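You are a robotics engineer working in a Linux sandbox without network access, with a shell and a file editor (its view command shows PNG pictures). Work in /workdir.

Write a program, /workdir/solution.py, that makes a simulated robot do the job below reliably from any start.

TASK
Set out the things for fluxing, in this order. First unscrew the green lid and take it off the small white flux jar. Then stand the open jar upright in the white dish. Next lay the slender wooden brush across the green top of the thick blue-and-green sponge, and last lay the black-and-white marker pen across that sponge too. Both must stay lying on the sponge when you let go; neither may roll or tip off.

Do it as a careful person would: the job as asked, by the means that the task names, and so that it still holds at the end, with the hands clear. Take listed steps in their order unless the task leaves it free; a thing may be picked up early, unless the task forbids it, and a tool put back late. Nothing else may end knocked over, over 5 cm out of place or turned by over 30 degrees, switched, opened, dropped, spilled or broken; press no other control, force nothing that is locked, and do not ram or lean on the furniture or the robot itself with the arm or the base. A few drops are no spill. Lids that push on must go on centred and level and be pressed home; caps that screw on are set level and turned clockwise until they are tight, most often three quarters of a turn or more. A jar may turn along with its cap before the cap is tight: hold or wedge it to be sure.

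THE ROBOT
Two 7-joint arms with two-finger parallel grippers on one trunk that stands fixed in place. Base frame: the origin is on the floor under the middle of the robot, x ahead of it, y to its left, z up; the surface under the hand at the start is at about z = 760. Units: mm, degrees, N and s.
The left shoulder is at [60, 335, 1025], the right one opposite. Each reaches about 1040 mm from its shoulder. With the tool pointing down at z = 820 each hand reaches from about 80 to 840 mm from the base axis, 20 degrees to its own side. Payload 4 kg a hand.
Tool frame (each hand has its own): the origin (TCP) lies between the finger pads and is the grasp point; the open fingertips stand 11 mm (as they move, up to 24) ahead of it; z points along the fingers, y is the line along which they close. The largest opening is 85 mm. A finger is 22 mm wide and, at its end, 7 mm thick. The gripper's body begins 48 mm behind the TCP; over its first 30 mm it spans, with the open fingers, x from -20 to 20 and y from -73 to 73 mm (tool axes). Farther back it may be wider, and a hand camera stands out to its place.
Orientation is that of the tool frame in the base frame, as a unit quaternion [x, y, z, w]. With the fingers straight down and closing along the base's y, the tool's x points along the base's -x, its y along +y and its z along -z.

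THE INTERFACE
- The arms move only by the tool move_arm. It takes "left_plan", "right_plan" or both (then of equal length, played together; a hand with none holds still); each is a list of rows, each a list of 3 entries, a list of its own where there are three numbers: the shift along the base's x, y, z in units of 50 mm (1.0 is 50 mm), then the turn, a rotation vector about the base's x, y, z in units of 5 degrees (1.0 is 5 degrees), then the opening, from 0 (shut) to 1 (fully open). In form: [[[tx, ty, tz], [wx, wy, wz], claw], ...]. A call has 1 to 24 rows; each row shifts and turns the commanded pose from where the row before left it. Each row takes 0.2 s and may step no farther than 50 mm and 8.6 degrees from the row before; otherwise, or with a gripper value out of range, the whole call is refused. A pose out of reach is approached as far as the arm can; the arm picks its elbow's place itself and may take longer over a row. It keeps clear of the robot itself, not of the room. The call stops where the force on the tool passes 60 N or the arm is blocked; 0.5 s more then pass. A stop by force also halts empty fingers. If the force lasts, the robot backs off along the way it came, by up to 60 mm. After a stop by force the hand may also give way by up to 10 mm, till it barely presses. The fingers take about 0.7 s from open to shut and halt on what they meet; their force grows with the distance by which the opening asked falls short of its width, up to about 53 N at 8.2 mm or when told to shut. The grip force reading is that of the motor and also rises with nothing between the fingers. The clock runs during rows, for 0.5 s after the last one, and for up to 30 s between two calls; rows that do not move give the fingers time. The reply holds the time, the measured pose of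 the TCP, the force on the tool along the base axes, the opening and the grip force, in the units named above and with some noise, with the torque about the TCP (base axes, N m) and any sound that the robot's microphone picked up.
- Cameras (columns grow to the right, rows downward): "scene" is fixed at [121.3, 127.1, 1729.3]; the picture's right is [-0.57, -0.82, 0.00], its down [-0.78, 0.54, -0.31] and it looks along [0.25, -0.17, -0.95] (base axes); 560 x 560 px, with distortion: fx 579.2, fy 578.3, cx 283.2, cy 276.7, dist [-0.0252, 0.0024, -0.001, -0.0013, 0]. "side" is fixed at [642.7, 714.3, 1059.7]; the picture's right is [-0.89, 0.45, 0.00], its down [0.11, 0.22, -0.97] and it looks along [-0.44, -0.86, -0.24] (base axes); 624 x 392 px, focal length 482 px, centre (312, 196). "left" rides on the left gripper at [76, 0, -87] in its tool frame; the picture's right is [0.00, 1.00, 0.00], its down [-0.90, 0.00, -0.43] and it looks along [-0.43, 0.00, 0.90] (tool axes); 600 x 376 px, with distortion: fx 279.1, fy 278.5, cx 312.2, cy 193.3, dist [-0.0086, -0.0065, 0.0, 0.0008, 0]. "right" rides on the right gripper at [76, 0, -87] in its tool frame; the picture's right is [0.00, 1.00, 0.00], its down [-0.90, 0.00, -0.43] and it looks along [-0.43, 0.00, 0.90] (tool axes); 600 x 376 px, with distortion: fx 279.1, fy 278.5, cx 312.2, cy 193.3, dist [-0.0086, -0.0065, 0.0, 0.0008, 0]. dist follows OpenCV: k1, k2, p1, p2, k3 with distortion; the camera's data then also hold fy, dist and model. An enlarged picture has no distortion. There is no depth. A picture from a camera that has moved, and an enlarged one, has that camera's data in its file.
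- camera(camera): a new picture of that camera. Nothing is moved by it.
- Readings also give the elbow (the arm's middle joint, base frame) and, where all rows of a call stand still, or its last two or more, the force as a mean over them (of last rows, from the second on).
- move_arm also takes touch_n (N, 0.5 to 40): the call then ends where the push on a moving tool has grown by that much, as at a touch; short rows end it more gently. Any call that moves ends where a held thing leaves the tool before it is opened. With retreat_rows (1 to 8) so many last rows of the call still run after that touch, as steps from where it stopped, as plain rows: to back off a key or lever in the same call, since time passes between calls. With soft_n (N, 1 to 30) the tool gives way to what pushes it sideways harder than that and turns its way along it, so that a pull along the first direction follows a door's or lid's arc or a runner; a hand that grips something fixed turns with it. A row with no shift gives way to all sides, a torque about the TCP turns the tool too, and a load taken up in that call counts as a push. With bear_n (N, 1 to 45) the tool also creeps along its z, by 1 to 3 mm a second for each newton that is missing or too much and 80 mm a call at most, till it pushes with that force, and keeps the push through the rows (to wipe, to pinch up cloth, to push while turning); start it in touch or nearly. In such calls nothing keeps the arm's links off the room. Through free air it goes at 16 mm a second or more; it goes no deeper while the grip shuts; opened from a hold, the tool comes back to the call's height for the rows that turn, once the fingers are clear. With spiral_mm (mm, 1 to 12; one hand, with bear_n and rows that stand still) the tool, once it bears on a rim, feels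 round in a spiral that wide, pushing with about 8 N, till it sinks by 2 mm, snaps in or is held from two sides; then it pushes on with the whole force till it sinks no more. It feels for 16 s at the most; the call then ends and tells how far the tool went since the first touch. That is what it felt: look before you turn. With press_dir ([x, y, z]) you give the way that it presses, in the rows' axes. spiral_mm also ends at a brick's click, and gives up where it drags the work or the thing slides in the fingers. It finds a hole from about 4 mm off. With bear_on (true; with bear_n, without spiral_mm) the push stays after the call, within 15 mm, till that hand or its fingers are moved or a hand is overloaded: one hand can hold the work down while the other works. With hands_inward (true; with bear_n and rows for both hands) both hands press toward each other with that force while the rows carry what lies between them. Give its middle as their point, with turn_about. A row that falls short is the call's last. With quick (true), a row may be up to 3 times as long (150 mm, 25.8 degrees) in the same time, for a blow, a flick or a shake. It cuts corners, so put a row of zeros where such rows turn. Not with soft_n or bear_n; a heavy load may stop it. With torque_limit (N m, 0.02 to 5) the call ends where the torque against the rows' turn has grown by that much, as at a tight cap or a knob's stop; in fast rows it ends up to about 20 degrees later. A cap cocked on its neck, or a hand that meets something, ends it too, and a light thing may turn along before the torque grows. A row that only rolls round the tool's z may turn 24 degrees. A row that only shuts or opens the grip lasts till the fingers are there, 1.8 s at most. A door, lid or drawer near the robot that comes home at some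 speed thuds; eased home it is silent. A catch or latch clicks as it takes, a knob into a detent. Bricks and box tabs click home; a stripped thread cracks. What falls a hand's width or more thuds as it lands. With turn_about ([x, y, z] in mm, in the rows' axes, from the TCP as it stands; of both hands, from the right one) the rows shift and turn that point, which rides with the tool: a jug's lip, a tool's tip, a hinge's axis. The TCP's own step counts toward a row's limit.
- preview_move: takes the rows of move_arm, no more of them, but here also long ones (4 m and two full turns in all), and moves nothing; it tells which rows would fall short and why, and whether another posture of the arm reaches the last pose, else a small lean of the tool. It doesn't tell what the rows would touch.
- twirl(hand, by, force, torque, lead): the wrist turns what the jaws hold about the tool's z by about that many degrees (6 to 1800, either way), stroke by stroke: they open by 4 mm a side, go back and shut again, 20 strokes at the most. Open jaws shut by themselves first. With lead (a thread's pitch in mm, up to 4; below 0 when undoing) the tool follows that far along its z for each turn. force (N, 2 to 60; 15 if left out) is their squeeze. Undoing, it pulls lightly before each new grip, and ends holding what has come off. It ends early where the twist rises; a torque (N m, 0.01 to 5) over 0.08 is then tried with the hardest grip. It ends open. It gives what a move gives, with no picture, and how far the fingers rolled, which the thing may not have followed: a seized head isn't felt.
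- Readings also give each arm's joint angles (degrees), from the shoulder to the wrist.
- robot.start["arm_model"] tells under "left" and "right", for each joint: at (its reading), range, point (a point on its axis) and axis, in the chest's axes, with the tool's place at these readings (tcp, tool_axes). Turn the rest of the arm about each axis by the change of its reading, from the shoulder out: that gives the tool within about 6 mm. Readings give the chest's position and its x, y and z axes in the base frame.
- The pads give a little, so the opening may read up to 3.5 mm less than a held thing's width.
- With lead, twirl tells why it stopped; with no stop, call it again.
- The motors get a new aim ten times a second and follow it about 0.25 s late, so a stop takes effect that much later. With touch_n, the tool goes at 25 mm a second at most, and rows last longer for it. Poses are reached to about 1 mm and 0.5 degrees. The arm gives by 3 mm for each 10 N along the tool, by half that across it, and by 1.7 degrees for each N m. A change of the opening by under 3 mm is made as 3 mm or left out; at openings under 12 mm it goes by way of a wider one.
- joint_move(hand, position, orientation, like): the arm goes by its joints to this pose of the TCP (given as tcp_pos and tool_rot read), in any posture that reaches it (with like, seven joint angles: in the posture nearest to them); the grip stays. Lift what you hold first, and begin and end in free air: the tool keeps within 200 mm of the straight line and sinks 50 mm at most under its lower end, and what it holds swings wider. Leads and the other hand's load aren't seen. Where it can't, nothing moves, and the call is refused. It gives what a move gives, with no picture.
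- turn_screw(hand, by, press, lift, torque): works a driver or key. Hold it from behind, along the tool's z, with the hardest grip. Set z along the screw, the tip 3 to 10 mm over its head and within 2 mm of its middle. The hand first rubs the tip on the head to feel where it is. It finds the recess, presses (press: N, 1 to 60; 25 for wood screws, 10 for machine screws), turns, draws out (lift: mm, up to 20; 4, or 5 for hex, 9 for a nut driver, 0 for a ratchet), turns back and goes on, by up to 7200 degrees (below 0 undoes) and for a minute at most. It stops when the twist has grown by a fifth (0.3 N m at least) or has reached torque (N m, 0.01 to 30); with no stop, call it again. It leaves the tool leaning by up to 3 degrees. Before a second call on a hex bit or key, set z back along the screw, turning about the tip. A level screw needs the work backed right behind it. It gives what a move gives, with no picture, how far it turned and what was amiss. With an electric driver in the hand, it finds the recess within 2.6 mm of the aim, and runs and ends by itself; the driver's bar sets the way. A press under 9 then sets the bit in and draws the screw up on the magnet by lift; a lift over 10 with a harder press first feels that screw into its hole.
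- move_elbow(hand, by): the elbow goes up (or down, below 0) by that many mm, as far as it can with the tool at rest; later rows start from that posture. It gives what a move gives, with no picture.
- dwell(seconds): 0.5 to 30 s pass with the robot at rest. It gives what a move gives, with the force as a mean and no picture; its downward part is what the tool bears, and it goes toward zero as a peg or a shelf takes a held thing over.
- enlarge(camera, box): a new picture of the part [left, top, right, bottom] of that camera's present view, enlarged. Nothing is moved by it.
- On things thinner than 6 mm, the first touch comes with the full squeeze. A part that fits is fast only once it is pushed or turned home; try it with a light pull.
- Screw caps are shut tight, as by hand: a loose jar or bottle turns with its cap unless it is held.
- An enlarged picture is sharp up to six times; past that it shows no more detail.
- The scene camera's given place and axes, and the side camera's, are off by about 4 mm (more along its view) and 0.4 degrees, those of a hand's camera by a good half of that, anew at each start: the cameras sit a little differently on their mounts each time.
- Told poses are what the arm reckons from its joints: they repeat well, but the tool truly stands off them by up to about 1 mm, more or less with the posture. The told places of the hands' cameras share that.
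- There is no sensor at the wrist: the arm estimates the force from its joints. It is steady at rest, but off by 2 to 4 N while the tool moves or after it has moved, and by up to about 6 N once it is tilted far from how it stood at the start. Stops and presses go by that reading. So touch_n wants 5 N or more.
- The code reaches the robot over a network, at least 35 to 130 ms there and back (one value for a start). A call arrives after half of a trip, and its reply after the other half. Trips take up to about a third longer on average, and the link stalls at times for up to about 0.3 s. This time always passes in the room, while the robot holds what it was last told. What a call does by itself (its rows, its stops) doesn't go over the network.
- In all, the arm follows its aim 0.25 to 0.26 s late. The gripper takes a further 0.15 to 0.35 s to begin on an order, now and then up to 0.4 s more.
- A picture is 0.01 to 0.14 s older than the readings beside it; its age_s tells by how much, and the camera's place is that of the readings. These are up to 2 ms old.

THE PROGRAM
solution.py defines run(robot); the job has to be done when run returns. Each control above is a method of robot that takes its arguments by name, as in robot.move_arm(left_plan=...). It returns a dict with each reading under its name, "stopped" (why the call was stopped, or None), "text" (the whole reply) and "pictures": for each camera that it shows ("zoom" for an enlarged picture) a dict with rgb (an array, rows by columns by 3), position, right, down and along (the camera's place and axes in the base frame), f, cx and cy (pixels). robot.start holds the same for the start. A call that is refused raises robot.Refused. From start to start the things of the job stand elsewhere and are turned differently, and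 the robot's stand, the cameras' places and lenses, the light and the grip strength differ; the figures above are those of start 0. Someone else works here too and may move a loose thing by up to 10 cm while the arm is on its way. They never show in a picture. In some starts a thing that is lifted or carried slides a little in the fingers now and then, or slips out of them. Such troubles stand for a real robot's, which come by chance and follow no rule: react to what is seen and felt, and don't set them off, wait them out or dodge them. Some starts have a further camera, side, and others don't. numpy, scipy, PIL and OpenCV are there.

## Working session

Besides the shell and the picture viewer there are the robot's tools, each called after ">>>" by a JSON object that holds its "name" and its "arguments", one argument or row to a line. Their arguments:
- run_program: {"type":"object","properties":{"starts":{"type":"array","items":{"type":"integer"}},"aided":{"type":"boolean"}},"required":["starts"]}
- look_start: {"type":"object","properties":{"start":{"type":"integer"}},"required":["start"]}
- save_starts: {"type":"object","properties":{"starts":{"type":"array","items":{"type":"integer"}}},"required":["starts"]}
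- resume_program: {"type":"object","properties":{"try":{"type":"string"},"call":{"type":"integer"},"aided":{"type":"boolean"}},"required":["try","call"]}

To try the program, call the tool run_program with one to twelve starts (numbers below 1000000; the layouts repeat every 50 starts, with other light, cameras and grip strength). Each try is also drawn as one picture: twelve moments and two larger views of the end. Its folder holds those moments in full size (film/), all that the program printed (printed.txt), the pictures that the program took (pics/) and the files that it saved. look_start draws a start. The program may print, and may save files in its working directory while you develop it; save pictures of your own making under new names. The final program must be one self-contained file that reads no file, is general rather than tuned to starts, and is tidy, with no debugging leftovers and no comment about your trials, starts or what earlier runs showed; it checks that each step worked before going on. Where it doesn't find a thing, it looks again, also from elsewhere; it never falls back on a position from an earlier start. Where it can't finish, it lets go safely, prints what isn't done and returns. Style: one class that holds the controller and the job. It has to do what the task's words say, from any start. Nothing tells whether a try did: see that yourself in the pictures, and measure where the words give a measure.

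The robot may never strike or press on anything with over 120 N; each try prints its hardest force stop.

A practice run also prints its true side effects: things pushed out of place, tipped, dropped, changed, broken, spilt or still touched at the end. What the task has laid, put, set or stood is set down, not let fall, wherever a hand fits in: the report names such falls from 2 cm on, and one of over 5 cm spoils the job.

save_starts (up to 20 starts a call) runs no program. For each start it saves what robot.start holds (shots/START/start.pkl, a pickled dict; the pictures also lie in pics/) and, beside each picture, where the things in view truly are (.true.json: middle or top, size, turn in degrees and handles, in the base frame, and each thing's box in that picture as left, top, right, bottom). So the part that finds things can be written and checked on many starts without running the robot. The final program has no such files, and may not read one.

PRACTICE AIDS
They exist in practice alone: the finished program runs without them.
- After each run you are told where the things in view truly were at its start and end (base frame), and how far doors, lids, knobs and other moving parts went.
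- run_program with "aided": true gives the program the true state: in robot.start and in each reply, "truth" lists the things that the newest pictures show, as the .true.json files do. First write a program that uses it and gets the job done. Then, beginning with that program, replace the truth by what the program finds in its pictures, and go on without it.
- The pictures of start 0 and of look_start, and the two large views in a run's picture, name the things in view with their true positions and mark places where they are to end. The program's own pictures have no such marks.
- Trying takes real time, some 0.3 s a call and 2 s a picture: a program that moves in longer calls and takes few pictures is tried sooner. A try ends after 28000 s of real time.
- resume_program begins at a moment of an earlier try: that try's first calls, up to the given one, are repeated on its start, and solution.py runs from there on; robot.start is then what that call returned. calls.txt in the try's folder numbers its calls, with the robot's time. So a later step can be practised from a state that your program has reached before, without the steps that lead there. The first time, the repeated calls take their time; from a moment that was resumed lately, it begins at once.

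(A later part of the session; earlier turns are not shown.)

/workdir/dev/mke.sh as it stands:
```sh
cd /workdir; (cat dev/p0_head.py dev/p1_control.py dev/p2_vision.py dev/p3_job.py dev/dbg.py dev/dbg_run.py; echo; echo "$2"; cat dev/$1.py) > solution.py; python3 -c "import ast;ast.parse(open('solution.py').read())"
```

>>> {"name": "run_program", "arguments": {
  "starts": [5,6,7,4],
  "aided": true
}}

```text
start 5: the program ran to its end; ended at 478 s after 364 calls; force stops 0; side effects: none; picture: runs/018_start5/film.png
truly, at the start (base frame, mm): flux jar middle [400.0, 200.0, 781.0], turned 90.0 degrees; white weighing dish top [520.0, 200.0, 762.0], turned 90.0 degrees; flux brush middle [509.0, 0.0, 766.0], turned 90.0 degrees; bench sponge middle [434.0, -344.0, 776.0]; marker pen middle [334.0, 161.0, 769.0], turned -81.0 degrees; flux jar lid middle [400.0, 200.0, 800.0], turned 90.0 degrees; weighing dish middle [520.0, 200.0, 770.0], turned 90.0 degrees; inspection stamp middle [675.0, -170.0, 788.0], turned 100.0 degrees; clean filter cassette middle [725.0, -300.0, 766.0], turned 90.0 degrees; potentiometer shaft middle [722.0, 148.0, 780.0], turned to 150.0 degrees (shut 0.0, open 300.0); potentiometer shaft middle [718.0, 133.0, 780.0], turned to 150.0 degrees (shut 0.0, open 300.0); potentiometer shaft middle [734.0, 275.0, 778.0], turned to 150.0 degrees (shut 0.0, open 300.0); potentiometer shaft middle [733.0, 160.0, 780.0], turned to 150.0 degrees (shut 0.0, open 300.0); wired potentiometer middle [726.0, 146.0, 769.0], turned 158.0 degrees; batch card middle [760.0, -190.0, 760.0], turned 93.0 degrees; wired potentiometer middle [721.0, 132.0, 769.0], turned 165.0 degrees
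truly, at the end (base frame, mm): flux jar middle [400.0, 200.0, 781.0], turned 90.0 degrees; white weighing dish top [520.0, 200.0, 762.0], turned 90.0 degrees; flux brush middle [459.0, -358.0, 790.0], turned 48.0 degrees; bench sponge middle [448.0, -340.0, 776.0]; marker pen middle [440.0, -320.0, 802.0], turned -133.0 degrees; flux jar lid middle [400.0, 200.0, 800.0], turned 90.0 degrees; weighing dish middle [520.0, 200.0, 770.0], turned 90.0 degrees
truly, parts that move: potentiometer shaft turns from 0 (shut) to 300 (open) degrees: 150 at the start, 150 to 150 on the way, 150 at the end; potentiometer shaft turns from 0 (shut) to 300 (open) degrees: 150 at the start, 150 to 150 on the way, 150 at the end; potentiometer shaft turns from 0 (shut) to 300 (open) degrees: 150 at the start, 150 to 150 on the way, 150 at the end; potentiometer shaft turns from 0 (shut) to 300 (open) degrees: 150 at the start, 150 to 150 on the way, 150 at the end; lead wire turns from 0 (shut) to 100 (open) degrees: -0.1 at the start, -0.1 to -0.1 on the way, -0.1 at the end; lead wire turns from 0 (shut) to 100 (open) degrees: -0.4 at the start, -0.4 to -0.4 on the way, -0.4 at the end; lead plug turns from 0 (shut) to 100 (open) degrees: -0 at the start, -0 to -0 on the way, -0 at the end; red wire end turns from 0 (shut) to 40 (open) degrees: -0 at the start, -0 to -0 on the way, -0 at the end
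All done.

start 6: the program ran to its end; ended at 543 s after 409 calls; force stops 0; side effects: none; picture: runs/018_start6/film.png
truly, at the start (base frame, mm): flux jar middle [450.0, 250.0, 781.0], turned 90.0 degrees; white weighing dish top [570.0, 250.0, 762.0], turned 90.0 degrees; flux brush middle [559.0, 50.0, 766.0], turned 90.0 degrees; bench sponge middle [396.0, -198.0, 776.0]; marker pen middle [421.0, -20.0, 769.0], turned -9.0 degrees; flux jar lid middle [450.0, 250.0, 800.0], turned 90.0 degrees; weighing dish middle [570.0, 250.0, 770.0], turned 90.0 degrees; inspection stamp middle [725.0, -120.0, 788.0], turned 100.0 degrees; potentiometer shaft middle [767.0, 183.0, 780.0], turned to 150.0 degrees (shut 0.0, open 300.0); potentiometer shaft middle [772.0, 198.0, 780.0], turned to 150.0 degrees (shut 0.0, open 300.0); potentiometer shaft middle [783.0, 210.0, 780.0], turned to 150.0 degrees (shut 0.0, open 300.0); wired potentiometer middle [771.0, 182.0, 769.0], turned 165.0 degrees; wired potentiometer middle [775.0, 197.0, 769.0], turned 158.0 degrees; clean filter cassette middle [775.0, -250.0, 766.0], turned 90.0 degrees; wired potentiometer middle [786.0, 208.0, 769.0], turned 151.0 degrees; potentiometer shaft middle [798.0, 220.0, 780.0], turned to 150.0 degrees (shut 0.0, open 300.0)
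truly, at the end (base frame, mm): flux jar middle [450.0, 250.0, 781.0], turned 90.0 degrees; white weighing dish top [570.0, 250.0, 762.0], turned 90.0 degrees; flux brush middle [383.0, -191.0, 790.0], turned -88.0 degrees; bench sponge middle [398.0, -197.0, 776.0]; marker pen middle [423.0, -201.0, 800.0], turned 89.0 degrees; flux jar lid middle [450.0, 250.0, 800.0], turned 90.0 degrees; weighing dish middle [570.0, 250.0, 770.0], turned 90.0 degrees
truly, parts that move: potentiometer shaft turns from 0 (shut) to 300 (open) degrees: 150 at the start, 150 to 150 on the way, 150 at the end; potentiometer shaft turns from 0 (shut) to 300 (open) degrees: 150 at the start, 150 to 150 on the way, 150 at the end; potentiometer shaft turns from 0 (shut) to 300 (open) degrees: 150 at the start, 150 to 150 on the way, 150 at the end; potentiometer shaft turns from 0 (shut) to 300 (open) degrees: 150 at the start, 150 to 150 on the way, 150 at the end; lead wire turns from 0 (shut) to 100 (open) degrees: -0.1 at the start, -0.1 to -0.1 on the way, -0.1 at the end; lead wire turns from 0 (shut) to 100 (open) degrees: 0.1 at the start, 0.1 to 0.1 on the way, 0.1 at the end; lead wire turns from 0 (shut) to 100 (open) degrees: -0.4 at the start, -0.4 to -0.4 on the way, -0.4 at the end; lead wire turns from 0 (shut) to 100 (open) degrees: -0.1 at the start, -0.1 to -0.1 on the way, -0.1 at the end
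All done.

start 7: the program ran to its end; ended at 392 s after 288 calls; force stops 0; side effects: none; picture: runs/018_start7/film.png
truly, at the start (base frame, mm): flux jar middle [450.0, 200.0, 781.0], turned 90.0 degrees; white weighing dish top [570.0, 200.0, 762.0], turned 90.0 degrees; flux brush middle [559.0, 0.0, 766.0], turned 90.0 degrees; bench sponge middle [467.0, -143.0, 776.0]; marker pen middle [565.0, -219.0, 769.0], turned 74.0 degrees; flux jar lid middle [450.0, 200.0, 800.0], turned 90.0 degrees; inspection stamp middle [725.0, -170.0, 788.0], turned 100.0 degrees; weighing dish middle [570.0, 200.0, 770.0], turned 90.0 degrees; clean filter cassette middle [775.0, -300.0, 766.0], turned 90.0 degrees; batch card middle [810.0, -190.0, 760.0], turned 93.0 degrees; potentiometer shaft middle [772.0, 148.0, 780.0], turned to 150.0 degrees (shut 0.0, open 300.0); potentiometer shaft middle [784.0, 275.0, 778.0], turned to 150.0 degrees (shut 0.0, open 300.0); potentiometer shaft middle [767.0, 133.0, 780.0], turned to 150.0 degrees (shut 0.0, open 300.0); potentiometer shaft middle [783.0, 160.0, 780.0], turned to 150.0 degrees (shut 0.0, open 300.0); wired potentiometer middle [775.0, 147.0, 769.0], turned 158.0 degrees; bagged potentiometer middle [788.0, 275.0, 766.0], turned 178.0 degrees
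truly, at the end (base frame, mm): flux jar middle [450.0, 200.0, 781.0], turned 90.0 degrees; white weighing dish top [570.0, 200.0, 762.0], turned 90.0 degrees; flux brush middle [466.0, -129.0, 798.0], turned -26.0 degrees; bench sponge middle [468.0, -144.0, 776.0]; marker pen middle [456.0, -158.0, 800.0], turned -28.0 degrees; flux jar lid middle [450.0, 200.0, 800.0], turned 90.0 degrees; weighing dish middle [570.0, 200.0, 770.0], turned 90.0 degrees
truly, parts that move: potentiometer shaft turns from 0 (shut) to 300 (open) degrees: 150 at the start, 150 to 150 on the way, 150 at the end; potentiometer shaft turns from 0 (shut) to 300 (open) degrees: 150 at the start, 150 to 150 on the way, 150 at the end; potentiometer shaft turns from 0 (shut) to 300 (open) degrees: 150 at the start, 150 to 150 on the way, 150 at the end; potentiometer shaft turns from 0 (shut) to 300 (open) degrees: 150 at the start, 150 to 150 on the way, 150 at the end; potentiometer shaft turns from 0 (shut) to 300 (open) degrees: 150 at the start, 150 to 150 on the way, 150 at the end; lead wire turns from 0 (shut) to 100 (open) degrees: -0.1 at the start, -0.1 to -0.1 on the way, -0.1 at the end; lead wire turns from 0 (shut) to 100 (open) degrees: 0.1 at the start, 0.1 to 0.1 on the way, 0.1 at the end; lead wire turns from 0 (shut) to 100 (open) degrees: -0.1 at the start, -0.1 to -0.1 on the way, -0.1 at the end
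All done.

start 4: the program ran to its end; ended at 322 s after 242 calls; force stops 0; side effects: none; picture: runs/018_start4/film.png
truly, at the start (base frame, mm): flux jar middle [450.0, 150.0, 781.0], turned 90.0 degrees; white weighing dish top [570.0, 150.0, 762.0], turned 90.0 degrees; flux brush middle [559.0, -50.0, 766.0], turned 90.0 degrees; bench sponge middle [528.0, -184.0, 776.0]; marker pen middle [415.0, -205.0, 769.0], turned -56.0 degrees; flux jar lid middle [450.0, 150.0, 800.0], turned 90.0 degrees; weighing dish middle [570.0, 150.0, 770.0], turned 90.0 degrees; inspection stamp middle [725.0, -220.0, 788.0], turned 100.0 degrees; clean filter cassette middle [775.0, -350.0, 766.0], turned 90.0 degrees; batch card middle [810.0, -240.0, 760.0], turned 93.0 degrees; potentiometer shaft middle [784.0, 225.0, 778.0], turned to 150.0 degrees (shut 0.0, open 300.0); potentiometer shaft middle [772.0, 98.0, 780.0], turned to 150.0 degrees (shut 0.0, open 300.0); bagged potentiometer middle [788.0, 225.0, 766.0], turned 178.0 degrees; potentiometer shaft middle [767.0, 83.0, 780.0], turned to 150.0 degrees (shut 0.0, open 300.0); bagged potentiometer middle [790.0, 257.0, 769.0], turned 5.0 degrees; potentiometer shaft middle [783.0, 110.0, 780.0], turned to 150.0 degrees (shut 0.0, open 300.0)
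truly, at the end (base frame, mm): flux jar middle [450.0, 150.0, 781.0], turned 90.0 degrees; white weighing dish top [570.0, 150.0, 762.0], turned 90.0 degrees; flux brush middle [526.0, -177.0, 801.0], turned -90.0 degrees; bench sponge middle [528.0, -184.0, 776.0]; marker pen middle [555.0, -190.0, 800.0], turned 88.0 degrees; flux jar lid middle [450.0, 150.0, 800.0], turned 90.0 degrees; weighing dish middle [570.0, 150.0, 770.0], turned 90.0 degrees
truly, parts that move: potentiometer shaft turns from 0 (shut) to 300 (open) degrees: 150 at the start, 150 to 150 on the way, 150 at the end; potentiometer shaft turns from 0 (shut) to 300 (open) degrees: 150 at the start, 150 to 150 on the way, 150 at the end; potentiometer shaft turns from 0 (shut) to 300 (open) degrees: 150 at the start, 150 to 150 on the way, 150 at the end; potentiometer shaft turns from 0 (shut) to 300 (open) degrees: 150 at the start, 150 to 150 on the way, 150 at the end; lead wire turns from 0 (shut) to 100 (open) degrees: -0.1 at the start, -0.1 to -0.1 on the way, -0.1 at the end; lead wire turns from 0 (shut) to 100 (open) degrees: 0.1 at the start, 0.1 to 0.1 on the way, 0.1 at the end; potentiometer shaft turns from 0 (shut) to 300 (open) degrees: 150 at the start, 150 to 150 on the way, 150 at the end; lead wire turns from 0 (shut) to 100 (open) degrees: -0.1 at the start, -0.1 to -0.1 on the way, -0.1 at the end
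All done.
```

```bash
cd /workdir/dev; python3 ev.py 018_start4 018_start5 018_start6 018_start7; sh mke.sh e8 'DROPS={"open jar":(5,40,75)}; ONLY="jar"; MOVING=0.6; MAXR=16; SEED=0'
```

```text
== 018_start4

  14 brush[559,-50,766]90/90 sponge[528,-184,776] marker[415,-205,769]-56/0 Gb z0 t0; grip@23 z787 w6.9; 0; DROP brush 43 moving; 
  35 brush[551,-129,789]96/90 Gb z15 t-18; grip@45 z798 w6.9; 0; DROP brush 49 still; 
  59 brush[540,-145,787]121/16 Gb z19 t-14; grip@69 z800 w11.9; -12; DROP brush 70 still; 
  83 brush[539,-109,769]-175/180 Gb z0 t0; grip@92 z787 w11.9; 0; DROP brush 90 moving; 
  105 brush[533,-92,769]-138/180 Gb z0 t0; grip@114 z787 w11.9; 0; laid@121 z818; 
  129 brush[552,-177,801]-92/180 Gm z0 t0; grip@138 z787 w16.8; -5; DROP marker 68 still; 
  152 marker[445,-198,788]24/25 Gm z13 t19; grip@162 z800 w16.8; -5; DROP marker 56 moving; 
  175 marker[452,-185,770]70/72 Gm z0 t0; grip@184 z788 w16.8; -5; DROP marker 86 still; 
  198 brush[527,-177,801]-82/180 marker[427,-183,770]79/72 Gm z0 t0; grip@207 z787 w16.5; -5; DROP marker 78 still; 
  221 marker[438,-182,768]97/54 Gm z0 t0; grip@230 z787 w16.8; -5; laid@237 z818
  END jar[450,150,781]90/0 brush[526,-177,801]-90/180 sponge[528,-184,776] marker[555,-190,800]88/49
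== 018_start5

  14 brush[509,0,766]90/90 sponge[434,-344,776] marker[334,161,769]-81/0 Gb z0 t0; grip@23 z788 w6.9; 0; DROP brush 79 still; 
  36 brush[451,-279,790]28/76 Gb z11 t-19; grip@48 z790 w6.9; 12; DROP brush 32 still; 
  62 brush[451,-326,804]30/93 Gb z24 t-31; grip@72 z816 w6.9; -24; !the brush has to be moved clear before i; aside@78; 
  86 brush[438,-194,766]30/90 sponge[435,-343,776] Gb z0 t0; grip@95 z787 w6.9; 0; DROP brush 74 moving; 
  107 brush[432,-279,765]19/6 Gb z0 t0; grip@116 z787 w11.9; 36; !the brush has to be moved clear before i; aside@122; 
  130 brush[397,-184,765]19/6 sponge[437,-343,776] Gb z0 t0; grip@139 z787 w11.9; 0; DROP brush 27 still; 
  152 brush[436,-336,790]25/0 Gb z32 t0; grip@162 z819 w11.9; 0; laid@169 z818; 
  177 brush[454,-357,790]27/1 Gm z0 t0; grip@186 z787 w20.1; -7; DROP marker 85 moving; 
  198 marker[430,-268,770]-139/104 Gm z0 t0; grip@207 z787 w16.8; 17; DROP marker 37 still; 
  221 brush[448,-302,790]28/17 sponge[445,-343,776] marker[391,-227,769]-152/0 Gm z0 t0; grip@230 z787 w16.8; 5; DROP marker 88 moving; 
  243 marker[408,-258,769]-147/18 Gm z0 t0; grip@252 z787 w16.5; 5; DROP marker 25 still; 
  268 brush[449,-299,789]21/17 marker[450,-326,802]-147/62 Gm z32 t1; grip@278 z820 w18.2; -31; !the marker has to be moved out of the br; aside@284; 
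  292 brush[448,-301,790]20/18 marker[435,-185,770]-146/72 Gb z15 t-17; grip@304 z793 w11.6; 24; !the brush has to be moved clear before i; aside@311; 
  319 brush[571,-199,765]20/6 sponge[448,-340,776] Gb z0 t0; grip@328 z787 w11.9; 0; laid@335 z818; 
  343 brush[459,-358,790]48/0 Gm z0 t0; grip@352 z786 w16.5; 5; laid@359 z818
  END jar[400,200,781]90/0 brush[459,-358,790]48/0 sponge[448,-340,776] marker[440,-320,802]-133/63
== 018_start6

  14 brush[559,50,766]90/90 sponge[396,-198,776] marker[421,-20,769]-9/0 Gb z0 t0; grip@23 z788 w6.7; 0; DROP brush 61 moving; 
  35 brush[403,-159,787]107/15 Gb z21 t16; grip@48 z817 w11.8; -24; !the brush has to be moved clear before i; aside@54; 
  62 brush[528,-131,765]107/6 sponge[396,-196,776] Gb z0 t0; grip@71 z788 w11.8; 0; DROP brush 45 still; 
  84 brush[418,-172,792]-126/17 Gb z21 t16; grip@94 z816 w11.8; -24; !the brush has to be moved clear before i; aside@100; 
  108 brush[467,-299,765]-126/6 sponge[398,-196,776] Gb z0 t0; grip@117 z787 w11.8; 0; DROP brush 30 moving; 
  129 brush[404,-241,786]-123/15 Gb z18 t13; grip@139 z800 w11.8; -24; !the brush has to be moved clear before i; aside@145; 
  153 brush[486,-315,765]-122/6 Gb z0 t0; grip@162 z787 w11.8; 0; DROP brush 41 moving; 
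  174 brush[391,-213,791]-106/6 Gb z23 t6; grip@184 z816 w11.8; 36; !the brush has to be moved clear before i; aside@190; 
  198 brush[514,-159,765]-107/6 Gb z0 t0; grip@207 z787 w11.8; 0; laid@216 z818; 
  224 brush[382,-189,794]-92/10 Gm z0 t0; grip@235 z788 w16.6; -5; DROP marker 48 still; 
  248 brush[382,-191,790]-87/0 marker[409,-150,794]59/57 Gm z18 t-24; grip@260 z787 w17.8; 31; !the marker has to be moved clear before ; aside@266; 
  274 marker[520,-146,770]60/54 Gm z0 t0; grip@283 z787 w16.6; -5; DROP marker 88 moving; 
  296 marker[468,-161,769]76/162 Gm z0 t0; grip@305 z786 w16.6; -5; DROP marker 32 still; 
  319 marker[457,-186,770]91/54 Gm z0 t0; grip@328 z788 w17.8; 31; !the marker has to be moved clear before ; aside@334; 
  342 marker[552,-186,770]91/54 Gm z0 t0; grip@351 z788 w16.6; -5; DROP marker 35 moving; 
  363 marker[465,-201,769]88/18 Gm z0 t0; grip@372 z787 w16.6; -53; !the marker has to be moved clear before ; aside@378; 
  386 marker[563,-218,769]88/18 Gm z0 t0; grip@395 z788 w16.6; -5; laid@404 z820
  END jar[450,250,781]90/0 brush[382,-191,790]-87/0 sponge[398,-196,776] marker[423,-201,800]89/24
== 018_start7

  14 brush[559,0,766]90/90 sponge[467,-143,776] marker[565,-219,769]74/0 Gb z0 t0; grip@23 z788 w6.8; 0; DROP brush 38 still; 
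  36 brush[482,-82,765]-12/6 Gb z2 t4; grip@45 z792 w12.1; 24; !the brush has to be moved clear before i; aside@52; 
  60 brush[498,9,765]-12/6 sponge[468,-144,776] Gb z0 t6; grip@69 z788 w12.1; 0; DROP brush 45 moving; 
  81 brush[476,-82,765]-22/6 Gb z2 t4; grip@90 z785 w12.1; -36; !the brush has to be moved clear before i; aside@96; 
  104 brush[509,8,765]-22/6 Gb z0 t0; grip@113 z788 w12.1; 0; DROP brush 79 moving; 
  125 brush[488,-52,765]-24/6 Gb z0 t4; grip@134 z788 w12.1; 0; DROP brush 62 moving; 
  147 brush[486,-58,766]-30/90 Gb z0 t0; grip@156 z787 w6.8; 0; laid@165 z819; 
  173 brush[466,-128,798]-29/90 Gm z0 t0; grip@182 z787 w16.7; -5; DROP marker 49 still; 
  195 brush[466,-129,798]-26/90 marker[507,-248,769]15/0 Gm z0 t0; grip@204 z788 w16.7; -5; DROP marker 60 moving; 
  217 marker[480,-216,768]-10/54 Gm z0 t0; grip@228 z787 w17.7; 7; DROP marker 83 still; 
  242 marker[497,-237,768]-18/36 Gm z0 t0; grip@251 z787 w16.7; -5; DROP marker 74 still; 
  265 marker[489,-228,768]-24/36 Gm z0 t0; grip@274 z787 w16.7; -5; laid@283 z818
  END jar[450,200,781]90/0 brush[466,-129,798]-26/90 sponge[468,-144,776] marker[456,-158,799]-28/39
```

>>> {"name": "run_program", "arguments": {
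  "starts": [0,3,5,6],
  "aided": true
}}

```text
start 0: the program ran to its end; ended at 545 s after 293 calls; force stops 0; side effects: flux jar tipped; picture: runs/019_start0/film.png
truly, at the start (base frame, mm): flux jar middle [400.0, 200.0, 781.0], turned 90.0 degrees; white weighing dish top [520.0, 200.0, 762.0], turned 90.0 degrees; flux brush middle [509.0, 0.0, 766.0], turned 90.0 degrees; bench sponge middle [352.0, -337.0, 776.0]; marker pen middle [476.0, -182.0, 769.0], turned 109.0 degrees; flux jar lid middle [400.0, 200.0, 800.0], turned 90.0 degrees; weighing dish middle [520.0, 200.0, 770.0], turned 90.0 degrees; inspection stamp middle [675.0, -170.0, 788.0], turned 100.0 degrees; clean filter cassette middle [725.0, -300.0, 766.0], turned 90.0 degrees; potentiometer shaft middle [717.0, 133.0, 780.0], turned to 150.0 degrees (shut 0.0, open 300.0); potentiometer shaft middle [722.0, 148.0, 780.0], turned to 150.0 degrees (shut 0.0, open 300.0); potentiometer shaft middle [733.0, 160.0, 780.0], turned to 150.0 degrees (shut 0.0, open 300.0); wired potentiometer middle [721.0, 132.0, 769.0], turned 165.0 degrees; wired potentiometer middle [725.0, 147.0, 769.0], turned 158.0 degrees; wired potentiometer middle [736.0, 158.0, 769.0], turned 151.0 degrees; potentiometer shaft middle [748.0, 170.0, 780.0], turned to 150.0 degrees (shut 0.0, open 300.0)
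truly, at the end (base frame, mm): flux jar middle [416.0, 198.0, 785.0], turned 91.0 degrees; white weighing dish top [520.0, 200.0, 762.0], turned 90.0 degrees; flux brush middle [509.0, 0.0, 766.0], turned 90.0 degrees; bench sponge middle [352.0, -337.0, 776.0]; marker pen middle [476.0, -182.0, 769.0], turned 109.0 degrees; weighing dish middle [520.0, 200.0, 770.0], turned 90.0 degrees; flux jar lid middle [404.0, 100.0, 766.0], turned 111.0 degrees
truly, parts that move: potentiometer shaft turns from 0 (shut) to 300 (open) degrees: 150 at the start, 150 to 150 on the way, 150 at the end; potentiometer shaft turns from 0 (shut) to 300 (open) degrees: 150 at the start, 150 to 150 on the way, 150 at the end; potentiometer shaft turns from 0 (shut) to 300 (open) degrees: 150 at the start, 150 to 150 on the way, 150 at the end; potentiometer shaft turns from 0 (shut) to 300 (open) degrees: 150 at the start, 150 to 150 on the way, 150 at the end; potentiometer shaft turns from 0 (shut) to 300 (open) degrees: 150 at the start, 150 to 150 on the way, 150 at the end; lead wire turns from 0 (shut) to 100 (open) degrees: -0.1 at the start, -0.1 to -0.1 on the way, -0.1 at the end; lead wire turns from 0 (shut) to 100 (open) degrees: -0.1 at the start, -0.1 to -0.1 on the way, -0.1 at the end; lead wire turns from 0 (shut) to 100 (open) degrees: 0.1 at the start, 0.1 to 0.1 on the way, 0.1 at the end
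Not done or not confirmed: stand the jar in the dish; lay the brush on the sponge; lay the marker on the sponge

start 3: the program ran to its end; ended at 802 s after 386 calls; force stops 0; side effects: flux jar tipped; picture: runs/019_start3/film.png
truly, at the start (base frame, mm): flux jar middle [350.0, 150.0, 781.0], turned 90.0 degrees; white weighing dish top [470.0, 150.0, 762.0], turned 90.0 degrees; flux brush middle [459.0, -50.0, 766.0], turned 90.0 degrees; bench sponge middle [327.0, -240.0, 776.0]; marker pen middle [323.0, -96.0, 769.0], turned -81.0 degrees; inspection stamp middle [625.0, -220.0, 788.0], turned 100.0 degrees; weighing dish middle [470.0, 150.0, 770.0], turned 90.0 degrees; flux jar lid middle [350.0, 150.0, 800.0], turned 90.0 degrees; potentiometer shaft middle [684.0, 225.0, 778.0], turned to 150.0 degrees (shut 0.0, open 300.0); potentiometer shaft middle [672.0, 98.0, 780.0], turned to 150.0 degrees (shut 0.0, open 300.0); potentiometer shaft middle [698.0, 241.0, 778.0], turned to 150.0 degrees (shut 0.0, open 300.0); potentiometer shaft middle [683.0, 110.0, 780.0], turned to 150.0 degrees (shut 0.0, open 300.0); bagged potentiometer middle [688.0, 225.0, 766.0], turned 178.0 degrees; potentiometer shaft middle [667.0, 83.0, 780.0], turned to 150.0 degrees (shut 0.0, open 300.0); bagged potentiometer middle [690.0, 257.0, 769.0], turned 5.0 degrees; potentiometer shaft middle [698.0, 120.0, 780.0], turned to 150.0 degrees (shut 0.0, open 300.0)
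truly, at the end (base frame, mm): flux jar middle [397.0, 151.0, 791.0], turned 90.0 degrees; white weighing dish top [470.0, 150.0, 762.0], turned 90.0 degrees; flux brush middle [459.0, -50.0, 766.0], turned 90.0 degrees; bench sponge middle [327.0, -240.0, 776.0]; marker pen middle [323.0, -96.0, 769.0], turned -81.0 degrees; clean filter cassette middle [675.0, -350.0, 766.0], turned 90.0 degrees; weighing dish middle [470.0, 150.0, 770.0], turned 90.0 degrees; inspection stamp middle [625.0, -220.0, 788.0], turned 100.0 degrees; ink pad middle [710.0, -485.0, 765.0], turned -180.0 degrees; potentiometer shaft middle [684.0, 225.0, 778.0], turned to 150.0 degrees (shut 0.0, open 300.0)
truly, parts that move: potentiometer shaft turns from 0 (shut) to 300 (open) degrees: 150 at the start, 150 to 150 on the way, 150 at the end; potentiometer shaft turns from 0 (shut) to 300 (open) degrees: 150 at the start, 150 to 150 on the way, 150 at the end; potentiometer shaft turns from 0 (shut) to 300 (open) degrees: 150 at the start, 150 to 150 on the way, 150 at the end; potentiometer shaft turns from 0 (shut) to 300 (open) degrees: 150 at the start, 150 to 150 on the way, 150 at the end; potentiometer shaft turns from 0 (shut) to 300 (open) degrees: 150 at the start, 150 to 150 on the way, 150 at the end; potentiometer shaft turns from 0 (shut) to 300 (open) degrees: 150 at the start, 150 to 150 on the way, 150 at the end; extractor fan turns from 0 (shut) to 360 (open) degrees: -0 at the start, -0 to -0 on the way, -0 at the end; potentiometer shaft turns from 0 (shut) to 300 (open) degrees: 150 at the start, 150 to 150 on the way, 150 at the end
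Not done or not confirmed: stand the jar in the dish; lay the brush on the sponge; lay the marker on the sponge

start 5: the program ran to its end; ended at 362 s after 204 calls; force stops 0; side effects: none; picture: runs/019_start5/film.png
truly, at the start (base frame, mm): flux jar middle [400.0, 200.0, 781.0], turned 90.0 degrees; white weighing dish top [520.0, 200.0, 762.0], turned 90.0 degrees; flux brush middle [509.0, 0.0, 766.0], turned 90.0 degrees; bench sponge middle [434.0, -344.0, 776.0]; marker pen middle [334.0, 161.0, 769.0], turned -81.0 degrees; flux jar lid middle [400.0, 200.0, 800.0], turned 90.0 degrees; weighing dish middle [520.0, 200.0, 770.0], turned 90.0 degrees; inspection stamp middle [675.0, -170.0, 788.0], turned 100.0 degrees; clean filter cassette middle [725.0, -300.0, 766.0], turned 90.0 degrees; potentiometer shaft middle [722.0, 148.0, 780.0], turned to 150.0 degrees (shut 0.0, open 300.0); potentiometer shaft middle [718.0, 133.0, 780.0], turned to 150.0 degrees (shut 0.0, open 300.0); potentiometer shaft middle [734.0, 275.0, 778.0], turned to 150.0 degrees (shut 0.0, open 300.0); potentiometer shaft middle [733.0, 160.0, 780.0], turned to 150.0 degrees (shut 0.0, open 300.0); wired potentiometer middle [726.0, 146.0, 769.0], turned 158.0 degrees; batch card middle [760.0, -190.0, 760.0], turned 93.0 degrees; wired potentiometer middle [721.0, 132.0, 769.0], turned 165.0 degrees
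truly, at the end (base frame, mm): flux jar middle [443.0, 200.0, 790.0], turned 90.0 degrees; white weighing dish top [520.0, 200.0, 762.0], turned 90.0 degrees; flux brush middle [509.0, 0.0, 766.0], turned 90.0 degrees; bench sponge middle [434.0, -344.0, 776.0]; marker pen middle [334.0, 161.0, 769.0], turned -81.0 degrees; weighing dish middle [520.0, 200.0, 770.0], turned 90.0 degrees; flux jar lid middle [416.0, 88.0, 766.0], turned 49.0 degrees
truly, parts that move: potentiometer shaft turns from 0 (shut) to 300 (open) degrees: 150 at the start, 150 to 150 on the way, 150 at the end; potentiometer shaft turns from 0 (shut) to 300 (open) degrees: 150 at the start, 150 to 150 on the way, 150 at the end; potentiometer shaft turns from 0 (shut) to 300 (open) degrees: 150 at the start, 150 to 150 on the way, 150 at the end; potentiometer shaft turns from 0 (shut) to 300 (open) degrees: 150 at the start, 150 to 150 on the way, 150 at the end; lead wire turns from 0 (shut) to 100 (open) degrees: -0.1 at the start, -0.1 to -0.1 on the way, -0.1 at the end; lead wire turns from 0 (shut) to 100 (open) degrees: -0.1 at the start, -0.1 to -0.1 on the way, -0.1 at the end; lead wire turns from 0 (shut) to 100 (open) degrees: -0.4 at the start, -0.4 to -0.4 on the way, -0.4 at the end; lead plug turns from 0 (shut) to 100 (open) degrees: -0 at the start, -0 to -0 on the way, -0 at the end
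Not done or not confirmed: stand the jar in the dish; lay the brush on the sponge; lay the marker on the sponge

start 6: the program ran to its end; ended at 414 s after 235 calls; force stops 0; side effects: none; picture: runs/019_start6/film.png
truly, at the start (base frame, mm): flux jar middle [450.0, 250.0, 781.0], turned 90.0 degrees; white weighing dish top [570.0, 250.0, 762.0], turned 90.0 degrees; flux brush middle [559.0, 50.0, 766.0], turned 90.0 degrees; bench sponge middle [396.0, -198.0, 776.0]; marker pen middle [421.0, -20.0, 769.0], turned -9.0 degrees; flux jar lid middle [450.0, 250.0, 800.0], turned 90.0 degrees; weighing dish middle [570.0, 250.0, 770.0], turned 90.0 degrees; inspection stamp middle [725.0, -120.0, 788.0], turned 100.0 degrees; potentiometer shaft middle [767.0, 183.0, 780.0], turned to 150.0 degrees (shut 0.0, open 300.0); potentiometer shaft middle [772.0, 198.0, 780.0], turned to 150.0 degrees (shut 0.0, open 300.0); potentiometer shaft middle [783.0, 210.0, 780.0], turned to 150.0 degrees (shut 0.0, open 300.0); wired potentiometer middle [771.0, 182.0, 769.0], turned 165.0 degrees; wired potentiometer middle [775.0, 197.0, 769.0], turned 158.0 degrees; clean filter cassette middle [775.0, -250.0, 766.0], turned 90.0 degrees; wired potentiometer middle [786.0, 208.0, 769.0], turned 151.0 degrees; potentiometer shaft middle [798.0, 220.0, 780.0], turned to 150.0 degrees (shut 0.0, open 300.0)
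truly, at the end (base frame, mm): flux jar middle [496.0, 248.0, 791.0], turned 129.0 degrees; white weighing dish top [570.0, 250.0, 762.0], turned 90.0 degrees; flux brush middle [559.0, 50.0, 766.0], turned 90.0 degrees; bench sponge middle [396.0, -198.0, 776.0]; marker pen middle [421.0, -20.0, 769.0], turned -9.0 degrees; weighing dish middle [570.0, 250.0, 770.0], turned 90.0 degrees; flux jar lid middle [438.0, 156.0, 766.0], turned 166.0 degrees
truly, parts that move: potentiometer shaft turns from 0 (shut) to 300 (open) degrees: 150 at the start, 150 to 150 on the way, 150 at the end; potentiometer shaft turns from 0 (shut) to 300 (open) degrees: 150 at the start, 150 to 150 on the way, 150 at the end; potentiometer shaft turns from 0 (shut) to 300 (open) degrees: 150 at the start, 150 to 150 on the way, 150 at the end; potentiometer shaft turns from 0 (shut) to 300 (open) degrees: 150 at the start, 150 to 150 on the way, 150 at the end; potentiometer shaft turns from 0 (shut) to 300 (open) degrees: 150 at the start, 150 to 150 on the way, 150 at the end; lead wire turns from 0 (shut) to 100 (open) degrees: -0.1 at the start, -0.1 to -0.1 on the way, -0.1 at the end; lead wire turns from 0 (shut) to 100 (open) degrees: -0.1 at the start, -0.1 to -0.1 on the way, -0.1 at the end; lead wire turns from 0 (shut) to 100 (open) degrees: 0.1 at the start, 0.1 to 0.1 on the way, 0.1 at the end
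Not done or not confirmed: stand the jar in the dish; lay the brush on the sponge; lay the marker on the sponge
```

```bash
cd /workdir/runs; for s in 0 3 5 6; do echo == $s; grep -E 'TRUE jar|Setback|DROP|FOUND (open|tipped|shut)|RESTING' 019_start$s/log.txt | awk '/DROP/{f=1} f' | uniq | cut -c1-110 | head -34; done
```

```text
== 0
  PRINT DROP open jar 66 moving
      TRUE jar [416.0, 198.0, 785.0] 91.0 104
  PRINT Setback: sabotage
      FOUND tipped jar [429.2, 196.1, 760.0, 183.7, 0.0]
  PRINT Setback: the tipped jar is no longer where it was
      FOUND tipped jar [429.6, 196.4, 760.0, 183.2, 0.0]
  PRINT Setback: the tipped jar is no longer where it was
  PRINT Setback: the open jar is not to be seen
      FOUND tipped jar [429.9, 196.6, 760.0, 183.1, 0.0]
  PRINT Setback: the tipped jar is no longer where it was
      FOUND tipped jar [429.9, 196.8, 760.0, 184.1, 0.0]
  PRINT Setback: the tipped jar is no longer where it was
  PRINT Setback: the open jar is not to be seen
      FOUND tipped jar [429.9, 196.1, 760.0, 183.1, 0.0]
  PRINT Setback: the tipped jar is no longer where it was
      FOUND tipped jar [429.8, 196.1, 760.0, 183.0, 0.0]
  PRINT Setback: the tipped jar is no longer where it was
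  PRINT Setback: the open jar is not to be seen
      FOUND tipped jar [429.7, 195.8, 760.0, 182.8, 0.0]
  PRINT Setback: the tipped jar is no longer where it was
      FOUND tipped jar [430.0, 196.5, 760.0, 183.2, 0.0]
  PRINT Setback: the tipped jar is no longer where it was
  PRINT Setback: the open jar is not to be seen
      FOUND tipped jar [430.0, 196.5, 760.0, 183.6, 0.0]
  PRINT Setback: the tipped jar is no longer where it was
      FOUND tipped jar [429.9, 196.2, 760.0, 182.5, 0.0]
  PRINT Setback: the tipped jar is no longer where it was
  PRINT Setback: the open jar is not to be seen
== 3
  PRINT DROP open jar 64 moving
      TRUE jar [397.0, 151.0, 791.0] 90.0 38
  PRINT Setback: sabotage
  PRINT Setback: the open jar is not to be seen
== 5
  PRINT DROP open jar 69 still
      TRUE jar [451.0, 199.0, 811.0] 90.0 0
      TRUE jar [443.0, 200.0, 790.0] 90.0 33
  PRINT Setback: sabotage
      FOUND open jar [446.1, 209.9, 760.0, 0.0, 0.0]
      RESTING open jar None
  PRINT Setback: the open jar is no longer where it was
      FOUND tipped jar [755.1, -425.4, 760.0, 351.2, 0.0]
  PRINT Setback: the left hand cannot reach [ 759. -426.  882.]
      FOUND tipped jar [755.2, -425.3, 760.0, 351.2, 0.0]
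  PRINT Setback: the left hand cannot reach [ 759. -426.  882.]
      FOUND tipped jar [754.7, -426.5, 760.0, 357.2, 0.0]
  PRINT Setback: the left hand cannot reach [ 759. -427.  882.]
      FOUND tipped jar [754.6, -426.4, 760.0, 357.2, 0.0]
  PRINT Setback: the left hand cannot reach [ 759. -427.  882.]
      FOUND tipped jar [755.1, -425.2, 760.0, 351.2, 0.0]
  PRINT Setback: the left hand cannot reach [ 759. -426.  882.]
      FOUND tipped jar [755.1, -425.1, 760.0, 351.1, 0.0]
  PRINT Setback: the left hand cannot reach [ 759. -426.  882.]
      FOUND tipped jar [755.1, -425.3, 760.0, 351.2, 0.0]
  PRINT Setback: the left hand cannot reach [ 759. -426.  882.]
      FOUND tipped jar [755.1, -425.4, 760.0, 351.2, 0.0]
  PRINT Setback: the left hand cannot reach [ 759. -426.  882.]
      FOUND tipped jar [754.6, -426.3, 760.0, 357.2, 0.0]
  PRINT Setback: the left hand cannot reach [ 758. -426.  882.]
      FOUND tipped jar [754.8, -426.6, 760.0, 357.2, 0.0]
  PRINT Setback: the left hand cannot reach [ 759. -427.  882.]
      FOUND tipped jar [754.7, -426.3, 760.0, 357.2, 0.0]
  PRINT Setback: the left hand cannot reach [ 759. -427.  882.]
      FOUND tipped jar [755.1, -425.3, 760.0, 351.2, 0.0]
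  PRINT Setback: the left hand cannot reach [ 759. -426.  882.]
      FOUND tipped jar [755.1, -425.4, 760.0, 351.2, 0.0]
  PRINT Setback: the left hand cannot reach [ 759. -426.  882.]
      FOUND tipped jar [754.7, -426.4, 760.0, 357.2, 0.0]
== 6
  PRINT DROP open jar 60 moving
      TRUE jar [550.0, 249.0, 785.0] 135.0 0
  PRINT Setback: sabotage
      FOUND open jar [552.5, 244.5, 760.0, 0.0, 0.0]
      RESTING open jar [-0.6 19.6]
      TRUE jar [550.0, 249.0, 811.0] 135.0 0
      TRUE jar [431.0, 248.0, 811.0] 135.0 0
  PRINT DROP open jar 51 still
      TRUE jar [512.0, 248.0, 811.0] 135.0 0
      TRUE jar [496.0, 248.0, 791.0] 129.0 37
  PRINT Setback: sabotage
      FOUND open jar [478.7, 246.2, 760.0, 0.0, 0.0]
      RESTING open jar None
  PRINT Setback: the open jar is no longer where it was
  PRINT Setback: the open jar is not to be seen
      FOUND open jar [478.8, 246.2, 760.0, 0.0, 0.0]
      RESTING open jar None
  PRINT Setback: the open jar is no longer where it was
      FOUND tipped jar [788.4, -394.2, 760.0, 70.9, 0.0]
  PRINT Setback: the left hand cannot reach [ 790. -390.  882.]
      FOUND tipped jar [789.1, -393.9, 760.0, 68.4, 0.0]
  PRINT Setback: the left hand cannot reach [ 791. -390.  882.]
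      FOUND tipped jar [787.1, -394.4, 760.0, 75.4, 0.0]
  PRINT Setback: the left hand cannot reach [ 788. -391.  882.]
      FOUND tipped jar [789.2, -393.8, 760.0, 68.5, 0.0]
  PRINT Setback: the left hand cannot reach [ 791. -390.  882.]
      FOUND tipped jar [789.1, -393.8, 760.0, 68.4, 0.0]
  PRINT Setback: the left hand cannot reach [ 791. -390.  882.]
      FOUND tipped jar [789.1, -393.8, 760.0, 68.4, 0.0]
  PRINT Setback: the left hand cannot reach [ 791. -390.  882.]
      FOUND tipped jar [788.4, -394.1, 760.0, 70.9, 0.0]
  PRINT Setback: the left hand cannot reach [ 790. -390.  882.]
      FOUND tipped jar [788.4, -394.2, 760.0, 70.9, 0.0]
  PRINT Setback: the left hand cannot reach [ 790. -390.  882.]
```

```bash
cd /workdir/runs; for s in 0 5 6; do echo == $s; awk '/Setback: sabotage/{f++} f>='$([ $s = 6 ] && echo 2 || echo 1) 019_start$s/log.txt | cut -c1-150 | head -42; done
```

```text
== 0
  PRINT Setback: sabotage
73 grip<let_go L t 127.5 [521.5, 198.8, 844.0] F [1.1, 0.1, 0.1] w 0.0 J [96, 15, 49, -29]  
74 grip<release<let_go L t 128.7 [521.5, 198.8, 844.1] F [1.2, -0.1, 0.4] w 14.8 J [96, 15, 49, -29]  
75 move<rise<park<survey L t 130.0 [520.7, 198.7, 920.6] F [0.6, -0.1, 1.4] w 14.8 J [90, 12, 60, -26]  
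76 park<survey L t 133.8 [399.9, 429.6, 1049.8] F [1.4, 0.4, 0.5] w 14.8 J [119, -14, 47, 34]  
77 look<survey camera {'camera': 'scene'}
78 look<survey camera {'camera': 'left'}
79 look<survey camera {'camera': 'right'}
      FOUND tipped jar [429.2, 196.1, 760.0, 183.7, 0.0]
80 grip<pick<pick2<right_jar L t 138.0 [400.0, 430.0, 1049.9] F [1.3, 0.9, 0.1] w 78.0 J [119, -14, 48, 34]  
81 move<reach<close_in<pick L t 143.6 [421.2, 220.6, 900.7] F [2.5, 1.6, 1.4] w 78.0 J [124, 36, 36, 97]  
82 move<reach<close_in<pick L t 144.7 [424.0, 194.8, 882.2] F [-0.1, -0.7, 2.5] w 78.0 J [131, 54, 23, 95]  
83 look<close_in<pick<pick2 camera {'camera': 'left'}
  PRINT sight tipped jar 0.7 0.02 0.72
      SEEN tipped jar [429.6, 199.7, 760.0, 180.0, 0.0]
84 move<reach<close_in<pick L t 145.8 [425.2, 199.1, 847.5] F [1.2, -0.8, 1.1] w 78.0 J [135, 72, 14, 82]  
85 look<close_in<pick<pick2 camera {'camera': 'left'}
  PRINT Setback: the tipped jar is no longer where it was
86 move<rise<park<survey L t 148.3 [424.3, 199.1, 920.8] F [1.4, -1.8, 1.9] w 78.0 J [128, 38, 27, 118]  
87 park<survey L t 153.2 [400.0, 430.4, 1050.8] F [0.9, -0.1, 1.5] w 78.0 J [119, -14, 47, 32]  
88 look<survey camera {'camera': 'scene'}
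89 look<survey camera {'camera': 'left'}
90 look<survey camera {'camera': 'right'}
      FOUND tipped jar [429.6, 196.4, 760.0, 183.2, 0.0]
91 grip<pick<pick2<right_jar L t 156.9 [400.1, 430.2, 1050.4] F [0.9, -0.1, 1.5] w 78.0 J [119, -14, 47, 33]  
92 move<reach<close_in<pick L t 162.4 [424.0, 220.9, 898.4] F [2.1, 1.4, 1.2] w 78.0 J [124, 36, 36, 98]  
93 move<reach<close_in<pick L t 163.5 [427.2, 195.0, 879.4] F [2.1, 0.0, 2.4] w 78.0 J [131, 56, 22, 94]  
94 move<reach<close_in<pick L t 164.4 [425.8, 196.0, 882.5] F [2.1, -0.4, 2.6] w 78.0 J [131, 53, 22, 98]  
95 look<close_in<pick<pick2 camera {'camera': 'left'}
  PRINT sight tipped jar 0.71 0.02 0.73
      SEEN tipped jar [429.8, 199.8, 760.0, 181.4, 0.0]
96 move<reach<close_in<pick L t 165.5 [425.8, 199.8, 846.6] F [1.6, 0.1, 1.9] w 78.0 J [134, 71, 14, 82]  
97 look<close_in<pick<pick2 camera {'camera': 'left'}
  PRINT Setback: the tipped jar is no longer where it was
98 move<rise<park<survey L t 168.0 [425.0, 199.9, 920.5] F [1.9, 0.1, 0.3] w 78.0 J [128, 38, 27, 116]  
99 park<survey L t 172.8 [399.7, 430.3, 1049.6] F [1.6, -0.5, 1.1] w 78.0 J [119, -14, 47, 33]  
100 look<survey camera {'camera': 'scene'}
101 look<survey camera {'camera': 'left'}
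102 look<survey camera {'camera': 'right'}
103 move<peer<find<g L t 177.8 [419.7, 179.1, 939.5] F [2.8, 0.4, 2.3] w 78.0 J [106, 10, 56, -32]  
104 look<peer<find<g camera {'camera': 'left'}
105 park<peer<find<g L t 181.9 [399.7, 430.4, 1050.3] F [2.4, -0.5, -0.3] w 78.0 J [119, -15, 48, 34]  
== 5
  PRINT Setback: sabotage
69 grip<let_go L t 120.6 [450.9, 199.3, 843.4] F [0.2, -0.4, 1.5] w 0.0 J [109, 15, 42, -33]  
70 grip<release<let_go L t 121.8 [450.9, 199.3, 843.4] F [0.2, -0.4, 1.5] w 14.9 J [109, 15, 42, -33]  
71 move<rise<park<survey L t 123.4 [451.5, 198.5, 920.6] F [0.0, -0.5, 0.0] w 14.9 J [103, 11, 55, -29]  
72 park<survey L t 127.3 [400.2, 430.1, 1050.2] F [1.4, 0.9, -1.7] w 14.9 J [119, -14, 48, 34]  
73 look<survey camera {'camera': 'scene'}
74 look<survey camera {'camera': 'left'}
75 look<survey camera {'camera': 'right'}
      FOUND open jar [446.1, 209.9, 760.0, 0.0, 0.0]
      FOUND dish [534.9, 209.9, 760.0, 90.1, 0.0]
      RESTING open jar None
76 grip<pick<pick2<pick_jar L t 130.8 [400.1, 429.9, 1049.9] F [0.9, -0.2, -1.2] w 66.0 J [119, -15, 48, 34]  
77 move<reach<close_in<pick L t 133.3 [445.3, 209.4, 894.1] F [0.8, 0.6, 0.4] w 66.0 J [107, 11, 49, -28]  
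78 look<close_in<pick<pick2 camera {'camera': 'left'}
  PRINT sight open jar 0.32 0.08 0.37
      SEEN open jar [423.5, 198.2, 760.0, 0.0, 0.0]
79 move<reach<close_in<pick L t 134.3 [423.0, 198.2, 894.2] F [0.2, 0.4, 0.8] w 66.0 J [111, 11, 48, -31]  
80 look<close_in<pick<pick2 camera {'camera': 'left'}
  PRINT sight open jar 0.37 0.11 0.43
      SEEN open jar [425.5, 198.7, 760.0, 0.0, 0.0]
81 move<reach<close_in<pick L t 135.8 [424.4, 198.3, 831.8] F [0.7, 0.0, 0.9] w 66.0 J [115, 14, 37, -34]  
82 look<close_in<pick<pick2 camera {'camera': 'left'}
  PRINT Setback: the open jar is no longer where it was
83 move<rise<park<survey L t 137.6 [424.8, 198.8, 920.5] F [0.4, -0.2, -0.6] w 66.0 J [108, 9, 52, -29]  
84 park<survey L t 141.5 [399.8, 429.8, 1049.8] F [1.3, 0.2, -0.3] w 66.0 J [119, -14, 48, 34]  
85 look<survey camera {'camera': 'scene'}
86 look<survey camera {'camera': 'left'}
87 look<survey camera {'camera': 'right'}
      FOUND tipped jar [755.1, -425.4, 760.0, 351.2, 0.0]
88 grip<pick<pick2<right_jar L t 145.7 [399.9, 429.7, 1049.7] F [1.3, 0.2, -0.3] w 77.9 J [119, -14, 48, 33]  
89 move<reach<close_in<pick L t 149.9 [610.4, -72.8, 951.8] F [0.6, -0.3, 1.3] w 77.9 J [1, 17, 110, -31]  
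90 move<reach<close_in<pick L t 150.7 [610.5, -74.2, 950.6] F [0.0, -0.5, 1.1] w 77.9 J [1, 17, 110, -31]  
91 move<reach<close_in<pick L t 151.8 [610.6, -74.9, 949.5] F [-0.3, -1.0, 0.6] w 77.9 J [1, 17, 110, -31]  
92 move<reach<close_in<pick L t 152.8 [610.5, -77.6, 949.7] F [0.1, 0.4, 0.0] w 77.9 J [1, 17, 110, -31]  
  PRINT Setback: the left hand cannot reach [ 759. -426.  882.]
93 park<survey L t 158.7 [400.4, 430.6, 1050.2] F [0.5, 0.6, -0.9] w 77.9 J [119, -14, 47, 33]  
94 look<survey camera {'camera': 'scene'}
95 look<survey camera {'camera': 'left'}
96 look<survey camera {'camera': 'right'}
      FOUND tipped jar [755.2, -425.3, 760.0, 351.2, 0.0]
97 grip<pick<pick2<right_jar L t 162.6 [400.6, 430.4, 1050.2] F [0.5, 0.6, -0.8] w 77.9 J [119, -14, 48, 33]  
98 move<reach<close_in<pick L t 166.8 [610.2, -73.0, 952.0] F [0.2, 0.3, 0.8] w 77.9 J [2, 16, 110, -31]  
== 6
  PRINT Setback: sabotage
98 grip<let_go L t 162.2 [511.2, 247.8, 844.1] F [0.1, 0.9, -0.5] w 0.0 J [100, 9, 46, -19]  
99 grip<release<let_go L t 163.4 [511.2, 247.7, 844.1] F [0.2, 1.1, -0.5] w 14.8 J [100, 9, 46, -19]  
100 move<rise<park<survey L t 164.8 [511.6, 247.4, 920.5] F [2.8, -1.7, -1.8] w 14.8 J [94, 7, 58, -17]  
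101 park<survey L t 168.1 [399.9, 430.2, 1050.6] F [0.7, -0.4, -0.4] w 14.8 J [119, -14, 48, 33]  
102 look<survey camera {'camera': 'scene'}
103 look<survey camera {'camera': 'left'}
104 look<survey camera {'camera': 'right'}
      FOUND open jar [478.7, 246.2, 760.0, 0.0, 0.0]
      FOUND dish [562.5, 246.8, 760.0, 90.0, 0.0]
      RESTING open jar None
105 grip<pick<pick2<pick_jar L t 171.2 [400.1, 429.9, 1050.6] F [-0.7, 0.1, -1.1] w 67.0 J [119, -14, 47, 33]  
106 move<reach<close_in<pick L t 173.6 [478.3, 245.8, 892.7] F [1.6, -0.9, 0.3] w 67.0 J [103, 9, 51, -20]  
107 look<close_in<pick<pick2 camera {'camera': 'left'}
  PRINT sight open jar 0.39 0.1 0.39
      SEEN open jar [475.9, 246.0, 760.0, 0.0, 0.0]
108 move<reach<close_in<pick L t 175.1 [475.2, 245.6, 831.7] F [-0.1, -0.7, 1.1] w 67.0 J [108, 11, 40, -22]  
109 look<close_in<pick<pick2 camera {'camera': 'left'}
  PRINT Setback: the open jar is no longer where it was
110 move<rise<park<survey L t 176.9 [475.2, 245.9, 919.3] F [0.1, 1.5, -0.7] w 66.2 J [102, 8, 55, -18]  
111 park<survey L t 180.3 [400.2, 429.9, 1050.7] F [1.3, 0.4, -1.0] w 67.0 J [119, -14, 48, 33]  
112 look<survey camera {'camera': 'scene'}
113 look<survey camera {'camera': 'left'}
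114 look<survey camera {'camera': 'right'}
115 move<peer<find<g L t 185.7 [419.0, 180.0, 938.9] F [0.4, 0.0, 0.5] w 67.0 J [106, 10, 57, -32]  
116 look<peer<find<g camera {'camera': 'left'}
117 park<peer<find<g L t 189.9 [399.8, 430.2, 1050.3] F [0.6, -2.0, -0.2] w 67.0 J [119, -14, 48, 34]  
118 move<peer<find<g R t 193.2 [419.6, -149.5, 939.0] F [-0.2, 1.4, -1.1] w 58.5 J [103, 12, 58, -39]  
119 look<peer<find<g camera {'camera': 'right'}
120 park<peer<find<g R t 197.7 [400.4, -429.9, 1050.6] F [0.0, 1.3, -1.4] w 58.5 J [119, -15, 48, 34]  
121 move<peer<find<g L t 201.3 [619.8, 99.9, 939.7] F [-0.1, -0.3, -0.2] w 67.0 J [57, 12, 78, -29]  
122 look<peer<find<g camera {'camera': 'left'}
123 park<peer<find<g L t 205.4 [399.5, 430.2, 1050.0] F [1.8, -1.4, 0.0] w 67.0 J [119, -14, 48, 33]  
124 move<peer<find<g R t 208.4 [619.7, -299.2, 939.3] F [0.1, 0.8, 1.0] w 58.5 J [70, 6, 71, -8]  
125 look<peer<find<g camera {'camera': 'right'}
126 park<peer<find<g R t 211.4 [399.5, -429.9, 1049.7] F [0.0, 0.9, -1.3] w 58.5 J [120, -14, 47, 34]  
127 move<peer<find<g R t 213.8 [450.9, -449.8, 940.1] F [-0.1, 0.5, -0.7] w 58.5 J [102, 1, 58, 16]  
128 look<peer<find<g camera {'camera': 'right'}
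129 park<peer<find<g R t 216.0 [399.7, -429.6, 1050.3] F [0.7, 1.2, -0.9] w 58.5 J [119, -15, 48, 33]  
130 move<peer<find<g L t 218.5 [500.8, 399.7, 940.3] F [-0.1, -0.2, 2.2] w 67.0 J [96, 2, 60, 8]  
131 look<peer<find<g camera {'camera': 'left'}
132 park<peer<find<g L t 220.9 [399.9, 430.4, 1049.7] F [1.1, 0.4, -0.1] w 67.0 J [119, -15, 48, 34]  
```

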